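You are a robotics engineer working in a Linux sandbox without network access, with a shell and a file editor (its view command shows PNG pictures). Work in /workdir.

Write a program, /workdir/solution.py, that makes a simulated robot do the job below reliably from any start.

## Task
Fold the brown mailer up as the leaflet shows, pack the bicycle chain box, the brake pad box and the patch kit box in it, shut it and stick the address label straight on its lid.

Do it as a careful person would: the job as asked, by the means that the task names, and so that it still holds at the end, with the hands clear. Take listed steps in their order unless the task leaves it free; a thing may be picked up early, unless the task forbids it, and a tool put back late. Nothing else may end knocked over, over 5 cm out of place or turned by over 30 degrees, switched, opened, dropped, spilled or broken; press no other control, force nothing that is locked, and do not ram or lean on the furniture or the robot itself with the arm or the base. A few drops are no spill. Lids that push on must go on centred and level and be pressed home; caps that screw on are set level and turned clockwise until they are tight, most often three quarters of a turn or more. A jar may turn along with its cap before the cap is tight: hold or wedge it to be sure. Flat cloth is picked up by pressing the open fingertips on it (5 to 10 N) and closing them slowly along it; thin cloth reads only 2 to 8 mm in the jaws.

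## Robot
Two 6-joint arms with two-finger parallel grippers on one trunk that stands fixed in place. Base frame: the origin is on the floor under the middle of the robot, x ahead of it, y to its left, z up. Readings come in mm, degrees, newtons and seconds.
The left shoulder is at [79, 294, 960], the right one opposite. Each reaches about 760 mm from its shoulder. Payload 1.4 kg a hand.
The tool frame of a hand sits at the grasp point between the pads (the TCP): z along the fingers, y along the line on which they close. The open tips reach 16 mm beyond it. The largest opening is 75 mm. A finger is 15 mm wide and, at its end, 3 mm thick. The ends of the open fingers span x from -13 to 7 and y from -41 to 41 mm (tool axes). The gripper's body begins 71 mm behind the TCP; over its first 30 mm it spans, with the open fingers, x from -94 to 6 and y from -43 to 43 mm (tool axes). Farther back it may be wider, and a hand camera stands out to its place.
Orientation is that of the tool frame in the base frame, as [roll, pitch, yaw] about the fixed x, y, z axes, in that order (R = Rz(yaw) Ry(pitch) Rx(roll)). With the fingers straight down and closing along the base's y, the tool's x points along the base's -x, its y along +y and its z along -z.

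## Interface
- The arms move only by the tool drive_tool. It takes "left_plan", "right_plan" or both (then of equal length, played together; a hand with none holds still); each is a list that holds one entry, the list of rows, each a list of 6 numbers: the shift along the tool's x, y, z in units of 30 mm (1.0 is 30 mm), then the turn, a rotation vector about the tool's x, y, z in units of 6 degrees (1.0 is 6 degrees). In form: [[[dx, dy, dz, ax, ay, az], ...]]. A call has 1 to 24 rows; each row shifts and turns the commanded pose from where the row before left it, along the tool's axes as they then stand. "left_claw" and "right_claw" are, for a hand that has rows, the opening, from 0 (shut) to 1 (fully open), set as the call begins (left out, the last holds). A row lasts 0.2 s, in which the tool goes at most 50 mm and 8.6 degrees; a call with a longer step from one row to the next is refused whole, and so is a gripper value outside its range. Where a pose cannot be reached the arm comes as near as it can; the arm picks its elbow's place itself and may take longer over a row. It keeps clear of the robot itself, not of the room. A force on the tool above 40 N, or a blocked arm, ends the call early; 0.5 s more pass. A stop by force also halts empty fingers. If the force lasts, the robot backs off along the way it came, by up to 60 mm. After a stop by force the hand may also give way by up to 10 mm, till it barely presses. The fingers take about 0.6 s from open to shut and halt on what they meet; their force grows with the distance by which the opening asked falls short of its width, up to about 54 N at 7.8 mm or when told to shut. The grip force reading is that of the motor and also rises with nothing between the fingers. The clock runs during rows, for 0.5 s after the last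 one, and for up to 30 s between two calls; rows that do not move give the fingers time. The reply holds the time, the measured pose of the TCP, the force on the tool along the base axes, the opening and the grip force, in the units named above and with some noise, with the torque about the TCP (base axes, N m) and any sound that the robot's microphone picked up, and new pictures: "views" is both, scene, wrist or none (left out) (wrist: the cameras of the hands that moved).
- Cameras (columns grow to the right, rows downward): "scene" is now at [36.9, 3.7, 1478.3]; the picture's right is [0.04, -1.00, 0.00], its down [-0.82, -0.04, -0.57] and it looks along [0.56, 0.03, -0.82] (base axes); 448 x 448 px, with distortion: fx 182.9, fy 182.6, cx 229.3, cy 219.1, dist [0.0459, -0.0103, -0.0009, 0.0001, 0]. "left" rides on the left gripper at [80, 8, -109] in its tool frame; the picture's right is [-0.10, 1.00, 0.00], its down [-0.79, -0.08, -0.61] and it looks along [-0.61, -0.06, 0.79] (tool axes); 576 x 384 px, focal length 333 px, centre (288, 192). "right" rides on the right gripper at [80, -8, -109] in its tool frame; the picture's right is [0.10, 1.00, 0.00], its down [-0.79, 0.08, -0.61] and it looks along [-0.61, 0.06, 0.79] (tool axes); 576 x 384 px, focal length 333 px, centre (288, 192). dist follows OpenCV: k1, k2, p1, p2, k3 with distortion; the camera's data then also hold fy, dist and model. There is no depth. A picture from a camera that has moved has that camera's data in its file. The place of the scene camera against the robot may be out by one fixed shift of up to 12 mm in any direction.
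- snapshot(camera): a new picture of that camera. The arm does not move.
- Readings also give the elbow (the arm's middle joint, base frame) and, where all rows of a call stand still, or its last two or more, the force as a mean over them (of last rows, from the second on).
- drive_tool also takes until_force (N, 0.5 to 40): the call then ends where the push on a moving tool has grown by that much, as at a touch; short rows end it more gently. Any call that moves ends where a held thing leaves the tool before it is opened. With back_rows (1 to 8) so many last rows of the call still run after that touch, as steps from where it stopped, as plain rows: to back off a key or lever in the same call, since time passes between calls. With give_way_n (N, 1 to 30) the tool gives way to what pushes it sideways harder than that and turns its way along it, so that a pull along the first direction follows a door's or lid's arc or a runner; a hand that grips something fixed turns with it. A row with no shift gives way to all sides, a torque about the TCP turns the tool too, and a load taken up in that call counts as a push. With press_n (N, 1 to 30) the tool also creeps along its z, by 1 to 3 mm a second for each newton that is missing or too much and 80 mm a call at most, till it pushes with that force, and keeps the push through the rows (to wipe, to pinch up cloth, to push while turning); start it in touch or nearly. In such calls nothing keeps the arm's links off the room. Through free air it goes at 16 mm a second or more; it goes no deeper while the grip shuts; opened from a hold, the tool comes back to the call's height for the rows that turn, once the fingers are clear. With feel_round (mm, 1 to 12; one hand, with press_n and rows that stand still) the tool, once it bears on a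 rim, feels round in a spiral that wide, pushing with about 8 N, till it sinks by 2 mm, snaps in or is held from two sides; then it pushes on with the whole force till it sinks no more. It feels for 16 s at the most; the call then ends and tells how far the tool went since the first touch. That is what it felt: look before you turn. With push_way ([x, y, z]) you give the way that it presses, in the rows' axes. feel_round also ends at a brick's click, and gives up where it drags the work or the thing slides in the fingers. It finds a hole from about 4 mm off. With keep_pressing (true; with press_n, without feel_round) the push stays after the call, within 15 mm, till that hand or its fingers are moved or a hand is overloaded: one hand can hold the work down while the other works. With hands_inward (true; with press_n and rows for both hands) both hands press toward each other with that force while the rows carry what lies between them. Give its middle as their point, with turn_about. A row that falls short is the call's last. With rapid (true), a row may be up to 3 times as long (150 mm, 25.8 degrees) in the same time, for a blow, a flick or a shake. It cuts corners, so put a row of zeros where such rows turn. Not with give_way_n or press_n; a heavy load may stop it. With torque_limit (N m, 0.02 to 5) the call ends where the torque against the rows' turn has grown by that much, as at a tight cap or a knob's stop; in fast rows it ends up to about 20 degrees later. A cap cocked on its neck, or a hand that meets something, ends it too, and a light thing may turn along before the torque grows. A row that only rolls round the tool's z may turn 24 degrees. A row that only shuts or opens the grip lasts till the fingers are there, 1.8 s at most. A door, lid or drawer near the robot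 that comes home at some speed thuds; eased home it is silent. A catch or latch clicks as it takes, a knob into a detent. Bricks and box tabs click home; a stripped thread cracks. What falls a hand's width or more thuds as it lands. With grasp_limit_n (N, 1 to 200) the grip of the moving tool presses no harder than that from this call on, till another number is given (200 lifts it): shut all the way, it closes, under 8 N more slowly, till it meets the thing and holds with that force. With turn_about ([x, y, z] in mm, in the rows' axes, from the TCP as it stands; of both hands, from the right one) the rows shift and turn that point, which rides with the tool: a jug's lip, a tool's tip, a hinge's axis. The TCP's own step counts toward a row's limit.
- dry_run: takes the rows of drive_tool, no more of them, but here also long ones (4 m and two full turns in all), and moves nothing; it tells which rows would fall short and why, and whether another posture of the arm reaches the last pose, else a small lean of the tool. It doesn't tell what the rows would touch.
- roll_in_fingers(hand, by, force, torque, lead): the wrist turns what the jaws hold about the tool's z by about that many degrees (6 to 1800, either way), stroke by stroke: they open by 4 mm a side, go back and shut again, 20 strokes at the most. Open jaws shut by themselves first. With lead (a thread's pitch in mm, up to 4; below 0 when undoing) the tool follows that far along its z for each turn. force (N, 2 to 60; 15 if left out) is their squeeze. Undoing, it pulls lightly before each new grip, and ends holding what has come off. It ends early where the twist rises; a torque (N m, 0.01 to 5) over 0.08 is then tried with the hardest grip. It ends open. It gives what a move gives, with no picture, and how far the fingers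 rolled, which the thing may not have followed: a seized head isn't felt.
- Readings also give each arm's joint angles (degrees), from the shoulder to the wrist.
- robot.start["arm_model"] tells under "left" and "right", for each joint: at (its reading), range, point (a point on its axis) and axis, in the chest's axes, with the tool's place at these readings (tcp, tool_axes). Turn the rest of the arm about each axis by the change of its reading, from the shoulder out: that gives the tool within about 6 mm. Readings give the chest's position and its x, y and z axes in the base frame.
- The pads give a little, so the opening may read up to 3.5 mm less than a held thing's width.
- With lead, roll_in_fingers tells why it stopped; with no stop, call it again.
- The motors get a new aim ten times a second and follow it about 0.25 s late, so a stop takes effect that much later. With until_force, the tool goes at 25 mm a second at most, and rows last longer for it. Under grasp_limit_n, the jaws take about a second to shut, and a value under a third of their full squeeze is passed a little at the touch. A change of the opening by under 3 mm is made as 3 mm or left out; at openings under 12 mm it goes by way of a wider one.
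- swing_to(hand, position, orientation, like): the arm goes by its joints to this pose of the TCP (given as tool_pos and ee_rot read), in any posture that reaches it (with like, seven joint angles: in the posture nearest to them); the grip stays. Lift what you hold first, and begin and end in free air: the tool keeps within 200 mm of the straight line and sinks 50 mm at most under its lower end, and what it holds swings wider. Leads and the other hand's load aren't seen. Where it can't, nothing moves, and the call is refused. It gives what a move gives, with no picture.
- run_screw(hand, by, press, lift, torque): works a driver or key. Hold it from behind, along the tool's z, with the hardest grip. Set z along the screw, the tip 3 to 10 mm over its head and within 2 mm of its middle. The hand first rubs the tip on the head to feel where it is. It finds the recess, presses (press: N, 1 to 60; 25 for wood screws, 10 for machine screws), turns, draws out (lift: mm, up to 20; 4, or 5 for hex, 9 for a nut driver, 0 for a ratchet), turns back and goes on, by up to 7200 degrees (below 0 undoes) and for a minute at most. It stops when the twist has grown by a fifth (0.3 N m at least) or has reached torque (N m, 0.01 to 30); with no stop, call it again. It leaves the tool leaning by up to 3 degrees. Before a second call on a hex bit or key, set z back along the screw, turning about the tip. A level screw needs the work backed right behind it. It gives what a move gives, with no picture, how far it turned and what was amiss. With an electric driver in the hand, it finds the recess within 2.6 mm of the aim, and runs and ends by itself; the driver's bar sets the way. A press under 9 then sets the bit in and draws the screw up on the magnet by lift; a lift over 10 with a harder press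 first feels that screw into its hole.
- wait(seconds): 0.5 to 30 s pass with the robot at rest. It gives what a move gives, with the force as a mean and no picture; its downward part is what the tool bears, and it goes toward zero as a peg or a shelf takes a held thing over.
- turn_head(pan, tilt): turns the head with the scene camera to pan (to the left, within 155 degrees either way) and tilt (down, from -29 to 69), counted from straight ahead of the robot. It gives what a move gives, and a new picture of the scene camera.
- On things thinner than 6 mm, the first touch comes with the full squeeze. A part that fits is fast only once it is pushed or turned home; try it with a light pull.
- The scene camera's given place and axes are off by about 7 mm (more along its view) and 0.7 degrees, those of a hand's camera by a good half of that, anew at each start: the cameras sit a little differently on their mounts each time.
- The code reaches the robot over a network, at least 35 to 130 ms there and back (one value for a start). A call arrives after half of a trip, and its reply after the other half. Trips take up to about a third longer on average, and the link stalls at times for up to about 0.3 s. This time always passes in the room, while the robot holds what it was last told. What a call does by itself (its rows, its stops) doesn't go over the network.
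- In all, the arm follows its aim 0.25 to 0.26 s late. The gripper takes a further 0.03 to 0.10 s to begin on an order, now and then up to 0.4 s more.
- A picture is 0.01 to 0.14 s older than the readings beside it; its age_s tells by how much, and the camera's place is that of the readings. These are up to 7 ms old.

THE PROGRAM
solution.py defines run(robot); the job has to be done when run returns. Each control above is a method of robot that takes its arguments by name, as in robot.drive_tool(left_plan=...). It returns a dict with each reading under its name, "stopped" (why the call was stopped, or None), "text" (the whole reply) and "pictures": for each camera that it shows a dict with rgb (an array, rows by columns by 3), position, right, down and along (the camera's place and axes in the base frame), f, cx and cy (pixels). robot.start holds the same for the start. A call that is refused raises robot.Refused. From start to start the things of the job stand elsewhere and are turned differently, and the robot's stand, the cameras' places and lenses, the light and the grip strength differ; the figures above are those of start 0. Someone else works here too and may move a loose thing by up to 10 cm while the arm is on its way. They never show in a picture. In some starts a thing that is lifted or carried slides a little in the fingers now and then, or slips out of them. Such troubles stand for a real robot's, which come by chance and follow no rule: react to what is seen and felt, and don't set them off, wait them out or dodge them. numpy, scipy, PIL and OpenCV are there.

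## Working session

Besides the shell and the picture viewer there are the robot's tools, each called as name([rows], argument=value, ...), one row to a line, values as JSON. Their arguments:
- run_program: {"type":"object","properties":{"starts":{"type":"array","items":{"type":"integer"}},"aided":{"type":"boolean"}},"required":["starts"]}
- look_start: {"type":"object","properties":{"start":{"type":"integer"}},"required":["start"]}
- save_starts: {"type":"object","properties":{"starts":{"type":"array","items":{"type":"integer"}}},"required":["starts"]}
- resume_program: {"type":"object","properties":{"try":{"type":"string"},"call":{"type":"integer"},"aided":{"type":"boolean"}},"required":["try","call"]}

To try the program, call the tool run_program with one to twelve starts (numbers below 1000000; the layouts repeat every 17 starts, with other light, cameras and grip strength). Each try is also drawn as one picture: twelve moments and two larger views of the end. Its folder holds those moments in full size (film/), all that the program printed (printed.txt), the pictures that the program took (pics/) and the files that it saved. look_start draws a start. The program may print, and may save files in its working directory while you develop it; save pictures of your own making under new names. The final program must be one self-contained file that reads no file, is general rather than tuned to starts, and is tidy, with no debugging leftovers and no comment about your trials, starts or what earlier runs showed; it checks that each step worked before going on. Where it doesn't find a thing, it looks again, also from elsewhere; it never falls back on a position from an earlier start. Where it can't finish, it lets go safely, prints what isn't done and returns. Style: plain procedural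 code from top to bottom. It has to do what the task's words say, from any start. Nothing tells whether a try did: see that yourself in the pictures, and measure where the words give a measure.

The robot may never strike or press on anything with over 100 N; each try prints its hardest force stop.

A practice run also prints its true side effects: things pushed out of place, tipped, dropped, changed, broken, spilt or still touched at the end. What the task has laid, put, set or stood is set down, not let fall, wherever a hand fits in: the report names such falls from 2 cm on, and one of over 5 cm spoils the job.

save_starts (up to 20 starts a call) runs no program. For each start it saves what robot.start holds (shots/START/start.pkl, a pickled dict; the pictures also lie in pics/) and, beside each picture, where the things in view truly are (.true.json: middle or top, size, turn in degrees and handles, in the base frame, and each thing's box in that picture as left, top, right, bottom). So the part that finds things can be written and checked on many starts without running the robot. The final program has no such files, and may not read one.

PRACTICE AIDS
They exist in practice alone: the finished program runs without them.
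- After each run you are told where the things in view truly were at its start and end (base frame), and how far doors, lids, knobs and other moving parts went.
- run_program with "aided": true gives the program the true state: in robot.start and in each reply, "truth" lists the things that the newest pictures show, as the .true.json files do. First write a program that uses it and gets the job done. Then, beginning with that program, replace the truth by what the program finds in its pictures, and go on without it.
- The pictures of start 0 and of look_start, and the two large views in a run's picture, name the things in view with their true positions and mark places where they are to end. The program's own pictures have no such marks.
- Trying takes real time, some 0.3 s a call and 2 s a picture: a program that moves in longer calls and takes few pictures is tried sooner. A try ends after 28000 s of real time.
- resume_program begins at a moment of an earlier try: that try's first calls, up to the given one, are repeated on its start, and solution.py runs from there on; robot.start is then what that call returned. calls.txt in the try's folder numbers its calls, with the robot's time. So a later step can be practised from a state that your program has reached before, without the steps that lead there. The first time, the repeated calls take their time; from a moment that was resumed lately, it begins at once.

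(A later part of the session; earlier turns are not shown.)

```bash
cd /workdir && cat final/e_walls.py
```

```text
#: Holding the mailer down and moving it
TIP_EDGE = np.array([5, 0, 16.])
CREASES = {'front': np.array([0, -49.2, 1.5]), 'back': np.array([0, 49.2, 1.5]), 'side': np.array([88.4, 0, 1.5])}
def rising(wall, a):
    """The direction in which a wall points when it is folded up by a."""
    return {'front': -Y, 'back': Y, 'side': X}[wall]*cos(a)+Z*sin(a)
def blank(): return bool(max(S['angles']['front'], S['angles']['back']) < 25)
def expect(angles): S['angles'] = {**S['angles'], **angles}
def press(hand, point, R, force, tip=TIP, height=45):
    """Holds the mailer down at a point with the shut fingertips."""
    travel(hand, put(hand, point+height*Z, R, tip), 0); sight(hand); pose = put(hand, point, R, tip)
    go(hand, moved(pose, 8*Z), pose, pushing(hand, pose, -force*Z, tip), step=8, rest=1); S['held'][hand] = pose
def release(hand, height=50):
    pose = S['held'].pop(hand); go(hand, pose, moved(pose, height*Z), step=12)
def hold_flap(hand, force): press(hand, np.array([114, 12, 3]), facing(hand, (-.533, .308, -.788), (-.5, -.866, 0)), force, height=25)
def hold_floor(hand): press(hand, np.array([23, -3, 3]), leaning(hand, 90, 35.5, 7), 22)
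def side_hand(hand, out, near=37): return facing(hand, (-sin(out)*cos(near), sin(near), -cos(out)*cos(near)), (-sin(out)*sin(near), -cos(near), -cos(out)*sin(near)))
def hold_wall(hand):
    """Pinches a locked side wall and bears down on it."""
    def at(z): return put(hand, (85, 4-z/2, z), side_hand(hand, 0, 42))
    travel(hand, at(85), 34); sight(hand); go(hand, at(70)); settle(hand, at(70)); go(hand, at(38), step=10, rest=1); grip(hand, 0, 5, grasp_limit_n=30)
    require(3 < width_of(hand) < 14, 'the side wall is not between the fingers')
    S['held'][hand] = pose_of(hand); go(hand, pushing(hand, pose_of(hand), -14*Z), step=8, rest=1); LOG('@wall', hand)
def leave_wall(hand):
    S['held'].pop(hand); relax(hand); grip(hand, 30, 3); withdraw(hand, 60); park(hand)
def slide(goal, force=8.):
    """Drags the mailer toward a place, at most 35 degrees round, with a fingertip of each hand."""
    start = S['place']; change = (goal-start)*1.12; change[2] = np.clip(wrap(goal[2]-start[2])*1.12, -35, 35); change[:2] *= min(1, 150/(norm(change[:2])+1))
    midway = rot_z(-start[2]-change[2]/2); across = midway@-Y; across *= min(105, 72/(abs(across[1])+1e-9)); ahead = 18*midway@X
    if S['angles']['back'] > 20: across, ahead = 125*X, 0*X
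    def touch(hand, share, R):
        place = start+change*share
        return with_tip(np.array([*place[:2], TABLE+CARD])+rot_z(place[2])@(ahead-SIDE[hand]*across), R)
    def room(turned):
        rooms = [7]
        for share in (0, .5, 1):
            poses = {hand: touch(hand, share, R) for hand, R in turned.items()}; arms = [beads(hand, moved(pose, 30*Z), 0) for hand, pose in poses.items()]
            rooms += [reach(hand, pose) for hand, pose in poses.items()]+[distance_to(blocks, *arm)/4 for arm in arms]+[gap_between(*arms)/3]
        return min(rooms+[distance_to(raised, *beads(hand, touch(hand, 0, R), 0))/2 for hand, R in turned.items() if raised])
    raised = [panel for panel in mailer_blocks() if panel[1][2] > TABLE+12]; blocks = fixed_blocks()+box_blocks(); leans = [(near, out, yaw) for near in (0, 12, 24, 36) for out in (15, 25, 35) for yaw in (90, 60, 30)]
    turned = max(({hand: turn([-SIDE[hand]*out, -near, 0])@rot_z(-SIDE[hand]*yaw)@DOWN for hand in HANDS} for near, out, yaw in leans), key=room)
    for hand, R in turned.items(): travel(hand, moved(touch(hand, 0, R), 45*Z), 0)
    sight('left'); count = int((norm(change[:2])+2.2*abs(change[2]))/10)+2; paths = {}
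    for hand, R in turned.items():
        def dragging(share, pull):
            onward = touch(hand, share+.5, R)[0]-touch(hand, share-.5, R)[0]
            return pushing(hand, touch(hand, share, R), force*(.55*pull*unit(onward)*min(1, norm(onward)/10)-Z))
        poses = [moved(touch(hand, 0, R), z*Z) for z in (35, 25, 16, 8, 0)]+[dragging(0, 0)]*3+[dragging(share, 1) for share in np.linspace(0, 1, count)]
        poses += [dragging(1, 1), dragging(1, 0)]+[moved(touch(hand, 1, R), z*Z) for z in (0, 10, 25, 45)]
        rows = [reading_for(hand, pose) for pose in poses]; paths[hand] = [row for a, b in zip([S['command'][hand]]+rows, rows) for row in (between(a, b, .5), b)]
    drive(paths); S['place'] = start+change/1.12; park(*HANDS); look()
def carry(goal):
    """Takes the front wall between the fingers and moves the mailer to a place."""
    def holding(hand, slant, share):
        pose = on_wall(hand, 'front', min(S['angles']['front'], 90), 25, 38, slant); middle = spot(hand, 0*Z); change = (goal-S['place'])*share; T = rot_z(change[2])
        return middle+change*[1, 1, 0]+T@(pose[0]-middle), T@pose[1]
    def room(option): return min(8, *[reach(option[0], holding(*option, share)) for share in (0, 1)], distance_to(surroundings(), *beads(option[0], holding(*option, 0), 30)))
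    hand, slant = max([(hand, slant) for slant in (35, 20, 50) for hand in HANDS], key=room)
    travel(hand, backed(holding(hand, slant, 0), 45), 30); sight(hand); go(hand, holding(hand, slant, 0), step=12); settle(hand, holding(hand, slant, 0)); grip(hand, 0, 5, grasp_limit_n=20)
    go(hand, *[moved(holding(hand, slant, share), sag(hand)) for share in (.25, .5, .75, 1)], step=10, twist=3, rest=1); settle(hand, holding(hand, slant, 1))
    S['place'] = goal; relax(hand); grip(hand, 30, 3); withdraw(hand, 50); park(hand); look()
def misplaced(goal, distance=14, angle=4): return norm((S['place']-goal)[:2]) > distance or abs(wrap(S['place'][2]-goal[2])) > angle
def bring_to(goal, distance=14, angle=4):
    for _ in range(8):
        if not misplaced(goal, distance, angle): return
        if S['angles']['front'] > 60: carry(goal)
        else: slide(goal)
    require(not misplaced(goal, 2*distance, 2*angle), 'the mailer could not be moved to a place to work on it')
#: The front and back walls. Card springs back by two fifths, so each crease is bent far past square
def tip_up():
    """With the back wall held down, lifts the front edge by friction so that the floor stays tilted."""
    hand = 'right'; force = 7.5; pivot = np.array([62, 49.2, 0])
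    R = facing(hand, (0, sin(6.5), -cos(6.5)), X); tip = finger(hand, R, 50, -Y)
    def arc(a, r): return put(hand, pivot+r*rising('front', a), R, tip)
    def push(a, r, inward, up): return pushing(hand, arc(a, r), way(hand, -inward*(rising('front', a)+.2*X)+up*rising('front', a+90)), tip)
    def radius(): return norm((got(hand, tip)-pivot)[1:])
    travel(hand, moved(arc(0, 162), 35*Z), 50); sight(hand)
    go(hand, moved(arc(0, 162), 6*Z), push(0, 162, 0, -2), step=8, rest=1)
    go(hand, push(0, 155, 1, -2), push(0, 155, .6*force, -2), step=6, rest=1)
    go(hand, push(0, radius(), force, -2), step=6, rest=1)
    for a in range(6, 47, 8): go(hand, push(a, radius(), force, 1.5 if a > 8 else .7), step=5)
    LOG('@tipped', hand, tip); pause(2); r = radius()
    go(hand, *[push(46-22*share, r, force*(1-share), 1.5*(1-share)) for share in (.25, .5, .75, 1)], arc(24, r+22), step=6)
    look({'floor': 20}, (hand,))
def wall_hand(hand, along, slant): return facing(hand, -cos(slant)*along-sin(slant)*X, cos(slant)*X-sin(slant)*along)
def on_wall(hand, wall, a, out, up, slant):
    """The pose that pinches a wall folded by a, this far out to the side and up from its crease."""
    sideways = np.interp(a, [120, 160], [0, -25]); edge = cos(sideways)*X+sin(sideways)*rising(wall, a+90); along = rising(wall, a)
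    return put(hand, CREASES[wall]+85*X+(out-85)*edge+up*along, facing(hand, -cos(slant)*along-sin(slant)*edge, cos(slant)*edge-sin(slant)*along))
def bend_pinched(hand, wall, hold, first, most, force, places):
    """Bends a pinched wall to the angle most and eases it back, moving the mailer through the two places meanwhile."""
    def bent(a, down): return pushing(hand, on_wall(hand, wall, a, *hold), -down*Z)
    def angle():
        normal = pose_of(hand)[1][:, 1]@axes_for(hand)
        return atan(-normal@rising(wall, 0), normal[2]) % 180
    start = S['place']; path = []; a = most
    for share in np.linspace(0, 1, 11):
        S['place'] = start+(places[0]-start)*min(1, 1.6*share); path.append(bent(first+(most-first)*share, force*share**2))
    go(hand, *path, twist=5, rest=1)
    for _ in range(3):
        if abs(most-angle()) > 1.5: a += most-angle(); go(hand, bent(a, force), rest=1)
    LOG('@bent', hand, angle()); pause(3); path = []
    for share in np.linspace(0, 1, 8):
        S['place'] = places[0]+(places[1]-places[0])*max(0, 2*share-1); path.append(bent(a+(.585*most+2-a)*min(1, 1.3*share), 0))
    go(hand, *path, rest=1); relax(hand); grip(hand, 30, 3); withdraw(hand, 60)
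def raise_walls():
    """Tilts the floor up, takes the front wall and stands the mailer on its back wall, which bends both creases."""
    bring_to(S['stages']['flat'], 12, 3); hand = 'right'; bent = S['angles']['floor']+S['angles']['back']
    press('left', np.array([28, 96, 3]), facing('left', (-.761, -.204, -.616), X), 22, TIP_EDGE)
    if bent > 8: look({'floor': bent, 'back': 0}, (hand,))
    for _ in range(2):
        if S['angles']['floor'] < 12: tip_up()
    tilt = S['angles']['floor']; require(tilt >= 12, 'the front edge did not stay up')
    def carrying(a, wall=None):
        along = rising('front', np.interp(a, [20, 55, 90, 112], [45, 66, 92, 112]) if wall is None else wall)
        return put(hand, CREASES['back']+55*X+98.4*rising('front', a)+28*along, wall_hand(hand, along, 35))
    def taking(): return put(hand, CREASES['back']+55*X+126.4*rising('front', tilt), wall_hand(hand, rising('front', 48), 35))
    travel(hand, backed(taking(), 70), 40); sight(hand); go(hand, taking(), step=12); settle(hand, taking()); grip(hand, 0, 5)
    track(hand, *[carrying(a) for a in (22, 34, 46, 58, 70, 80, 90, 98, 105, 105)]); LOG('@stood', hand); pause(3)
    ease(hand, *[carrying(a) for a in (95, 80, 66)], step=12); expect({'floor': 66})
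    release('left', 20); go('left', put('left', (110, 96, 80), aim_of('left')[1], TIP_EDGE)); park('left')
    go(hand, *[carrying(a, 70) for a in (50, 35, 20, 10, 5)], step=12); S['place'] = S['stages']['stood']; expect({'floor': 0})
    go(hand, carrying(5, 70), carrying(0, 70), step=8, twist=3, rest=1)
    bend_pinched(hand, 'front', (55, 28, 35), 70, 85, 4, [S['place']]*2); expect({'front': 47, 'back': 50}); park(hand); look()
def fold_back():
    """Pinches the back wall by its left ear and bends it over."""
    bring_to(S['stages']['stood'], 35, 9); hand = 'left'; rest = S['angles']['back']; a = max(rest, 52); hold = (97, 42, 57)
    def taking(): return moved(on_wall(hand, 'back', a, *hold), way(hand, 80*(rising('back', rest)-rising('back', a)))*[1, 1, .3])
    travel(hand, backed(taking(), 50), 40); sight(hand); settle(hand, backed(taking(), 50)); track(hand, backed(taking(), 25), taking()); grip(hand, 0, 5)
    bend_pinched(hand, 'back', hold, a, 152, 7, [S['stages']['over'], S['stages']['work']-[-2, -4, 4]]); expect({'back': 84}); park(hand); look()
def fold_front():
    """Pushes the front wall over with a fingertip while the other hand holds a side flap."""
    bring_to(S['stages']['work']); hold_flap('left', 28); hand = 'right'; R = wall_hand(hand, rising('front', 54), 25); first = min(S['angles']['front']-18, 70)
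    def behind(a): return put(hand, CREASES['front']-45*X+46*rising('front', a)-4.5*rising('front', a+90), R)
    travel(hand, backed(behind(first), 50), 0); sight(hand); go(hand, behind(first), step=12)
    track(hand, *[behind(a) for a in np.linspace(first, 151, 9)[1:]]); arrive(hand, behind(151)); LOG('@front', hand); pause(3)
    ease(hand, *[behind(a) for a in np.linspace(151, 85, 6)[1:]], step=10); go(hand, behind(70), backed(behind(70), 50))
    expect({'front': 87, **{hand+' front ear': -13 for hand in HANDS}}); park(hand); release('left', 25); park('left'); look()
#: The ears. Each row of a table gives a fold angle and how the hand leans there
EAR_LEANS = {'back': [(20, 12, 43, 27), (60, -8, 44, 28), (100, -24, 47, 29), (135, -32, 48, 30)], 'front': [(0, -45, 42, 26), (70, -30, 48, 22), (145, -30, 50, 20)]}
def lean_from(table, hand, a):
    angles, *leans = zip(*table)
    return leaning(hand, *[np.interp(a, angles, column) for column in leans])
def fold_ear(hand, wall):
    """Pushes an ear round from behind. Its wall gives way to upright at first; at the end a low push spares the wall."""
    def behind(a):
        upright = np.interp(a, [first+15, first+45, 90, 140], [rest, 91, 89, max(rest, 80)]); up = np.interp(a, [40, 115], [26, 13]) if wall == 'back' else 15
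        inward = rising(wall, upright+90); outside = sin(a)*X-cos(a)*inward; R = lean_from(EAR_LEANS[wall], hand, a)
        return put(hand, CREASES[wall]+85*X+up*rising(wall, upright)+36*(cos(a)*X+sin(a)*inward)+1.5*outside, R, nose(hand, R, -outside))
    first = max(S['angles'][hand+' '+wall+' ear']-29, -38); rest = S['angles'][wall]
    travel(hand, backed(behind(first), 55), 0); sight(hand); go(hand, behind(first), step=12)
    go(hand, *[behind(a) for a in np.linspace(first+15, 128, 10)], step=5); track(hand, behind(142), limit=6); arrive(hand, behind(142), 2, 3, limit=6); LOG('@ear', hand); pause(2)
    ease(hand, *[behind(a) for a in (120, 97, 75)], step=10); go(hand, behind(60), backed(behind(60), 55)); expect({hand+' '+wall+' ear': 79})
def open_ears(hand): return [wall for wall in ('back', 'front') if S['angles'][hand+' '+wall+' ear'] < 67 and S['angles'][hand+' outer'] < 20]
def fold_ears(hand):
    holder = OTHER[hand]; bring_to(S['stages']['work'])
    if holder in S['locked']: hold_wall(holder)
    else: hold_flap(holder, 18)
    for wall in open_ears(hand): fold_ear(hand, wall)
    park(hand)
    if holder in S['locked']: leave_wall(holder)
    else: release(holder, 25); park(holder)
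    look()
```

```bash
cd /workdir && cat final/f_sides.py final/g_boxes.py
```

```text
#: The side walls: outer wall, top strip and inner wall, whose tab locks in a slot of the floor
ROLL = ((89, 78, 36), (89, 95, 35), (89, 112, 35), (89, 126, 36), (89, 138, 39), (89, 149, 42), (90, 158, 42))
def side_angles(hand): return [S['angles'][hand+' '+part] for part in ('outer', 'top', 'inner')]
def expect_side(hand, *angles): expect(dict(zip([hand+' '+part for part in ('outer', 'top', 'inner')], angles)))
def creased(hand): return sum(side_angles(hand)[1:]) > 38
def looks_shut(hand):
    outer, top, inner = side_angles(hand)
    return outer > 82 and top+inner > 155
def lock_in(hand):
    S['locked'].add(hand); expect_side(hand, 90, 88, 92); expect({hand+' front ear': 90, hand+' back ear': 90})
def catch_side(hand, force=6.):
    """Lifts the flat flap's edge by friction, so that it stays far enough off the table for a fingertip."""
    R = side_hand(hand, 6.5, 32); tip = finger(hand, R, 50, X)+5*X; pivot = np.array([147, -18, 0.])
    def ray(a): return rising('side', a)
    def arc(a, r): return put(hand, pivot+r*ray(a), R, tip)
    def push(a, r, load): return pushing(hand, arc(a, r), way(hand, load), tip)
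    def polar():
        x, _, z = got(hand, tip)-pivot
        return atan(z, x), math.hypot(x, z)
    travel(hand, moved(arc(0, 67), 40*Z), 50); sight(hand)
    go(hand, moved(arc(0, 67), 6*Z), push(0, 67, -2*Z), step=8, rest=1)
    go(hand, push(0, 59, -X-2*Z), push(0, 59, -.6*force*X-2*Z), step=6, rest=1)
    go(hand, push(0, polar()[1], -force*X-2*Z), step=6, rest=1)
    for _ in range(12):
        a, r = polar(); LOG('@@catch', hand, tip, a, r)
        if a > 40: break
        go(hand, push(max(a, 0)+(9 if a < 5 else 13 if a < 20 else 10), r, -force*ray(a+3)+min(2.4, .7+a/22)*ray(a+90)), step=5)
    LOG('@caught', hand, tip); pause(1.5)
    go(hand, push(a-10, r, -.7*force*ray(a-10)), push(a-20, r, -.4*force*ray(a-20)), arc(a-27, r), arc(a-32, r+20), put(hand, (235, -18, 60), R, tip), step=7)
    expect_side(hand, 0, 6, 6)
def edge_of(hand):
    """Where the side flap's free edge is."""
    outer, top, inner = side_angles(hand)
    return CREASES['side']+55.2*rising('side', outer)+6.7*rising('side', outer+top)+53.5*rising('side', outer+top+inner)
def forking(hand, x, z, out, width, down=0.):
    """The outer fingertip of the parted jaws at this place by the side flap, bearing down with this force."""
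    R = side_hand(hand, out); tip = finger(hand, R, width, X)
    return pushing(hand, put(hand, (x, 6, z), R, tip), way(hand, (-.3*down, 0, -down)), tip)
def crease_side(hand):
    """Takes the flap between the parted fingers and turns them upright. One fingertip holds the outer wall down, so the top crease bends."""
    x, _, z = edge_of(hand); width = float(np.clip(.74*z-.67*(x-144)+22, 40, 75)); inside = forking(hand, 146, 6, 48, width)
    travel(hand, forking(hand, 215, 45, 40, width), width); sight(hand); go(hand, forking(hand, 215, 14, 46, width), step=12); settle(hand, forking(hand, 214, 9, 46, width)); offset = sag(hand)*[1, 1, .6]
    go(hand, *[moved(forking(hand, x, 5, 47, width), offset) for x in (211, 190)], step=6, rest=1); LOG('@under', hand, finger(hand, aim_of(hand)[1], width, X))
    track(hand, forking(hand, 168, 6, 48, width), inside, step=7, limit=7); arrive(hand, inside, 2, 2, limit=7); LOG('@in', hand, finger(hand, aim_of(hand)[1], width, X))
    for width in np.arange(18, width-5, 11)[::-1]: track(hand, forking(hand, 146, 6, 48, width), claw=width, limit=7)
    go(hand, *[forking(hand, 146, 5, out, 18, down) for out, down in ((36, 3), (22, 5), (8, 7), (-8, 7))], step=6, twist=4, rest=2); LOG('@creased', hand, finger(hand, aim_of(hand)[1], width, X)); pause(2)
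    go(hand, *[forking(hand, 147, 5, out, 18, down) for out, down in ((6, 5), (22, 3), (36, 0))], step=8, twist=5); grip(hand, 45, 2); withdraw(hand, 80)
    look({hand+' outer': 0, hand+' top': 54, hand+' inner': 6}, (hand,))
def raise_side(hand):
    """Lifts the outer wall with one finger of the open hand, the flap swinging past the other."""
    def under(r, a, width=75):
        R = side_hand(hand, np.interp(a, [14, 72], [50, 58])-(75-width)/3)
        return put(hand, CREASES['side']+r*rising('side', a), R, finger(hand, R, width, X))
    first = max(3, side_angles(hand)[0]-22); start = under(72 if first < 10 else 50, first)
    travel(hand, backed(start, 75), 75); sight(hand); go(hand, start, step=12, rest=1)
    if first < 10: track(hand, under(60, 3), under(51, 5), limit=8); arrive(hand, under(51, 5), 2, 2, limit=8)
    track(hand, *[under(48.5, a) for a in (14, 26, 42, 58) if a > first], step=7, limit=10)
    track(hand, under(48, 72), under(48, 83), limit=8); arrive(hand, under(48, 83), 2, 2, limit=8)
    track(hand, under(43, 84, 62), claw=62, rest=1, limit=8); LOG('@up', hand)
def rolling(hand, outer, fold, depth):
    """The pose and opening with one fingertip on the outer wall and one on the inner, depth mm past the top."""
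    outside = CREASES['side']+38*rising('side', outer)+3.2*rising('side', outer-90)
    inside = CREASES['side']+55.2*rising('side', outer)+6.7*rising('side', outer+fold/2)+depth*rising('side', outer+fold)+3.2*rising('side', outer+fold-90)
    outside[2] = min(outside[2], inside[2]); span = inside-outside; width = norm(span)-3.4; R = side_hand(hand, atan(span[2], -span[0]), 40)
    return put(hand, outside+3*Y, R, finger(hand, R, width, X)), width
def roll_side(hand, stages):
    for stage in stages:
        pose, width = rolling(hand, *stage); track(hand, pose, claw=width, rest=1, limit=9)
    LOG('@rolled', hand)
def draw_walls(hand):
    """Presses on both ears of this side and closes the jaws a little, which draws the front and back walls upright."""
    R = leaning(hand, 90, 15, 1); x = 85+27*cos(np.mean([S['angles'][hand+' '+wall+' ear'] for wall in ('front', 'back')]))
    def on_ears(inward, z, force): return pushing(hand, put(hand, (x-inward, 0, z), R), way(hand, -force*(Z+.13*X)))
    release(hand, 65); go(hand, put(hand, (x+10, -5, 90), R)); go(hand, on_ears(0, 70, 0), claw=66, rest=1); settle(hand, on_ears(0, 66, 0))
    go(hand, on_ears(0, 55, 0), on_ears(2, 54, 18), step=7, rest=1); S['held'][hand] = put(hand, (x, 0, 50), R)
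    for width, z, inward in ((58, 53, 5), (51, 51, 8), (46, 50, 10)): go(hand, on_ears(inward, z, 18), claw=width, rest=1)
    LOG('@drawn', hand)
def lock_side(hand):
    """Squeezes the double wall shut, then slides the eased jaws down it until its tab clicks into the slot. Returns whether the wall closed."""
    pose = rolling(hand, 90, 178, 41)[0]; clicks = S['clicks']; go(hand, between(aim_of(hand), pose, .5), claw=16, rest=1)
    for squeeze in (9, 14, 7):
        go(hand, pose, claw=0, rest=6, grasp_limit_n=200); LOG('@squeezed', hand); closed = width_of(hand) < 9.6; held = pose_of(hand)
        for force in (9, 14, 18, 21):
            if not closed or S['clicks'] > clicks or got(hand)[2] < 11: break
            go(hand, pushing(hand, moved(held, -2*Z), -force*Z), claw=0, step=8, rest=3, grasp_limit_n=squeeze); LOG('@@push', hand, force)
        if S['clicks'] > clicks: break
        relax(hand); grip(hand, width_of(hand)+4, 3); go(hand, pose, step=8)
    if S['clicks'] > clicks: lock_in(hand)
    relax(hand); grip(hand, 22, 3, grasp_limit_n=200); LOG('@locked', hand); withdraw(hand, 60)
    return closed
def roll_in(hand):
    """Folds a side wall up and over its ears. Returns whether it closed."""
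    holder = OTHER[hand]; bring_to(S['stages']['work'], 25, 7); hold_floor(holder)
    for _ in range(3):
        if creased(hand): break
        if edge_of(hand)[2] < 24: catch_side(hand)
        crease_side(hand)
    require(creased(hand), 'the top of the side wall did not bend')
    raise_side(hand); roll_side(hand, ROLL[:3])
    if holder in S['locked']: go(holder, pushing(holder, S['held'][holder], -11*Z), step=10)
    else: draw_walls(holder)
    roll_side(hand, ROLL[3:])
    return lock_side(hand)
def fold_side(hand):
    """A side wall counts as locked when its tab has clicked, or when it is still shut after being pressed home."""
    clicks = S['clicks']; closed = looks_shut(hand) or roll_in(hand)
    if closed: expect_side(hand, 90, 88, 92); seat_side(hand)
    else: expect_side(hand, 65, 65, 70)
    if closed and S['clicks'] > clicks: lock_in(hand)
    park(hand)
    if OTHER[hand] in S['held']: release(OTHER[hand], 70); park(OTHER[hand])
    look()
    if closed and looks_shut(hand): lock_in(hand)
def seat_side(hand):
    """Presses on a double wall's top so that its tab goes fully home."""
    def above(z, force=0): return pushing(hand, put(hand, (83.5, 0, z), side_hand(hand, 10, 40)), -force*Z)
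    travel(hand, above(80), 0); sight(hand); go(hand, above(68), rest=1); settle(hand, above(66))
    go(hand, above(60), above(58, 8), above(58, 15), step=6, rest=3); LOG('@seated', hand); go(hand, above(60), above(100), step=10)
#: The three boxes. Each has a place in the mailer, the hand's lean there, and the leans along the box with which it may be taken for that
STOWAGE = {'bicycle chain box': ((0, 12, 18), (90, 12, 15), (12, 6, 18)), 'brake pad box': ((-27, 4, 32), (0, 0, 40), (40, 44)), 'patch kit box': ((27, 4, 32), (0, 0, 40), (40, 44))}
ANY_LEAN = (0, 10, 20, 30, 40)
def footprint(name, place): return block(place, BOXES[name][1])[1]+rectangle(BOXES[name][1], 5)[0]@rot_z(place[2]).T
def grasp_for(hand, name, place, leans, blocks):
    """The roomiest pose with the jaws across a box, and its lean; None if there is none."""
    width = BOXES[name][1][1]+24; best = (3, None)
    for lean in leans:
        for yaw in (place[2], place[2]+180):
            pose = with_tip(np.array([place[0], place[1], TABLE+9]), rot_z(yaw)@rot_y(-lean)@DOWN); room = min(reach(hand, pose), reach(hand, moved(pose, 50*Z)), 10)
            if room > best[0]: room = min(room, distance_to(blocks, *beads(hand, moved(pose, 6*Z), width))-3)-lean/100
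            if room > best[0]: best = (room, (pose, lean))
    return best[1]
def holds(hand, name): return abs(width_of(hand)-BOXES[name][1][1]+1.5) < 4
def pick(hand, name, pose):
    length, width, height = BOXES[name][1]
    travel(hand, moved(pose, 45*Z), width+24); seen, share = spot_thing(name, view_of(shoot(hand)), S['things'][name]); LOG('look at', name, seen, share); go(hand, moved(pose, 25*Z)); settle(hand, moved(pose, 25*Z))
    go(hand, moved(pose, sag(hand)), step=10, rest=1); grip(hand, 0, 6, grasp_limit_n=14); LOG('picked', name, width_of(hand), pose_of(hand)[0]-pose[0])
    require(holds(hand, name), 'the '+name+' is not between the fingers')
    outline = footprint(name, S['things'].pop(name)); S['load'][hand] = (np.vstack([outline-Z*height/2, outline+Z*height/2])-pose[0])@pose[1]; S['carried'][hand] = name
    go(hand, moved(pose, 35*Z), step=12)
def open_hand(hand, claw):
    relax(hand); grip(hand, claw, 3); S['load'][hand] = np.zeros((0, 3)); S['carried'].pop(hand, None)
def set_down(hand, name, place, pose):
    travel(hand, moved(pose, 35*Z)); require(holds(hand, name), 'the '+name+' slipped out')
    go(hand, moved(pose, 18*Z)); settle(hand, moved(pose, 18*Z)); go(hand, moved(pose, sag(hand)*[1, 1, .5]-2*Z), step=8, rest=1)
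    open_hand(hand, BOXES[name][1][1]+24); keep_thing(name, place); go(hand, moved(pose, 50*Z))
def pull(hand, name):
    """Draws a box that is too far to grasp toward the shoulder with a fingertip on its top."""
    place = S['things'][name]; toward = unit([80-place[0], 300*SIDE[hand]-place[1], 0]); top = np.array([*place[:2], TABLE+BOXES[name][1][2]])
    options = [with_tip(top, rot_z(atan(-toward[1], -toward[0]))@rot_y(-lean)@DOWN, TIP_EDGE) for lean in (28, 36, 44, 52)]; pose = max(options, key=lambda pose: min(6, reach(hand, moved(pose, 30*Z))))
    room = dispenser_blocks()+box_blocks(name)+mailer_blocks(); ways = [length*rot_z(aside)@toward for length in (90, 60, 35) for aside in (0, 25, -25, 50, -50)]
    shift = max(ways, key=lambda shift: min(12, distance_to(room, footprint(name, place+shift)-Z*8))); end = moved(pose, shift)
    travel(hand, moved(pose, 30*Z), 0); go(hand, moved(pose, 12*Z)); settle(hand, moved(pose, 12*Z))
    go(hand, pose, pushing(hand, pose, -6*Z), *[pushing(hand, moved(pose, shift*share), 3.5*unit(shift)-6*Z) for share in (.1, 1)], pushing(hand, end, -6*Z), end, moved(end, 50*Z), step=8)
    keep_thing(name, place+shift)
def free_place(hand, name, lean, keep_out):
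    """A free place to set a box down with this lean: if possible one from which it can be taken for packing."""
    front, right, left = S['table']; blocks = surroundings(name); now = S['things'][name]
    places = [np.array([x, y*SIDE[hand], yaw]) for x in np.arange(front+50, 680, 20) for y in np.arange(100, 520, 20) for yaw in (0, 30, -30, 60, -60, 90) if right+55 < y*SIDE[hand] < left-55]
    places.sort(key=lambda place: norm((place-now)[:2])+.5*abs(place[2]))
    def free(place):
        outline = footprint(name, place)
        return outline[:, 0].min() > front+8 and distance_to([block(place, BOXES[name][1])], keep_out) > 20 and distance_to(blocks[1:], outline-8*Z) > 22
    for leans in (STOWAGE[name][2], (lean,)):
        for place in filter(free, places):
            grasp = grasp_for(hand, name, place, (lean,), blocks)
            if grasp and grasp_for(hand, name, place, leans, fixed_blocks()+box_blocks(name)+S['open mailer']): return place, grasp[0]
    return None
def shift_box(hand, name, keep_out):
    """Moves a box to a better place, or at least nearer."""
    for leans in (ANY_LEAN[:2], ANY_LEAN[2:3], ANY_LEAN[3:]):
        grasp = grasp_for(hand, name, S['things'][name], leans, surroundings(name)); goal = grasp and free_place(hand, name, grasp[1], keep_out)
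        if goal:
            LOG('shift', name, S['things'][name], grasp[1], goal[0]); pick(hand, name, grasp[0]); set_down(hand, name, *goal)
            return
    LOG('pull', name, S['things'][name]); pull(hand, name)
def work_area():
    """Points on the parts of the table that the mailer and the fingertips pass over from now on."""
    stages = S['stages']; flat = blank(); lying = EDGE_POINT[abs(EDGE_POINT[:, 1]) < 110]
    places = [S['place'], stages['flat'], stages['stood'], stages['over'], stages['work']] if flat else [S['place'], stages['work']]
    fingers = grid(np.arange(-300, 301, 20.), np.arange(-90, 51, 20.), 0).reshape(-1, 3); patches = [(stages['work'], fingers)]+[(stages['flat'], grid([-180, -160, -140], [80, 100, 120], 0).reshape(-1, 3))]*flat
    for a, b in zip(places, places[1:]):
        change = np.array([*(b-a)[:2], wrap(b[2]-a[2])])
        patches += [(a+change*share, (EDGE_POINT if b is stages['flat'] else lying)[::3]) for share in np.linspace(0, 1, 2+int(abs(change[2])/10+norm(change[:2])/40))]
    return np.vstack([[*place[:2], TABLE+9]+points@rot_z(place[2]).T for place, points in patches])
def in_the_way(): return [name for name in BOXES if name in S['things'] and distance_to([block(S['things'][name], BOXES[name][1])], work_area()) < 2]
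def clear_away(name):
    hand = nearer_hand(S['things'][name]); look_at(hand, name)
    if name in in_the_way(): shift_box(hand, name, work_area())
    park(hand)
def stowed(hand, name):
    """Looks into the mailer: does the box lie at its place there?"""
    point = np.array(STOWAGE[name][0]); base = TABLE+CARD+20*(point[2] > 25); middle = spot('right', point)
    travel(hand, viewpoint(hand, middle, 10, 0, 0, 300), 0)
    place, share = spot_box(view_of(shoot(hand)), *BOXES[name], base, table_grid(base+15, middle)); LOG('stowed', name, place, share); park(hand)
    if share < .3: return False
    corners = (footprint(name, place)-spot('right', 0*Z))@axes_for('right'); LOG('extent', corners.min(0)[:2], corners.max(0)[:2])
    return bool((abs(corners[:, :2]) < [82, 54]).all())
def stow(hand, name):
    point, lean, _ = STOWAGE[name]; R = leaning(hand, *lean); back = 10 if point[2] < 25 else 6
    def above(forward, z): return put(hand, (-SIDE[hand]*point[0], point[1]+forward, z), R)
    travel(hand, above(-45, 105)); go(hand, above(-back, 82)); settle(hand, above(-back, 82)); offset = sag(hand)
    require(holds(hand, name), 'the '+name+' slipped out'); sight(hand)
    go(hand, moved(above(-back/2, (point[2]+82)/2), offset*[1, 1, .5]), moved(above(0, point[2]), offset*[1, 1, .3]), step=8, rest=1); LOG('@down', hand)
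    open_hand(hand, BOXES[name][1][1]+7); go(hand, backed(aim_of(hand), 25), above(-back-10, 100), step=12)
def pack(name):
    bring_to(S['stages']['work'], 25, 7)
    if name not in S['things']: find_things([name])
    hand = nearer_hand(S['things'][name]); place = look_at(hand, name); grasp = grasp_for(hand, name, place, STOWAGE[name][2], surroundings(name))
    if grasp is None:
        shift_box(hand, name, [spot(hand, 0*Z)]); park(hand)
        return
    pick(hand, name, grasp[0]); stow(hand, name)
    if stowed(hand, name): S['packed'].append(name)
    look()
```

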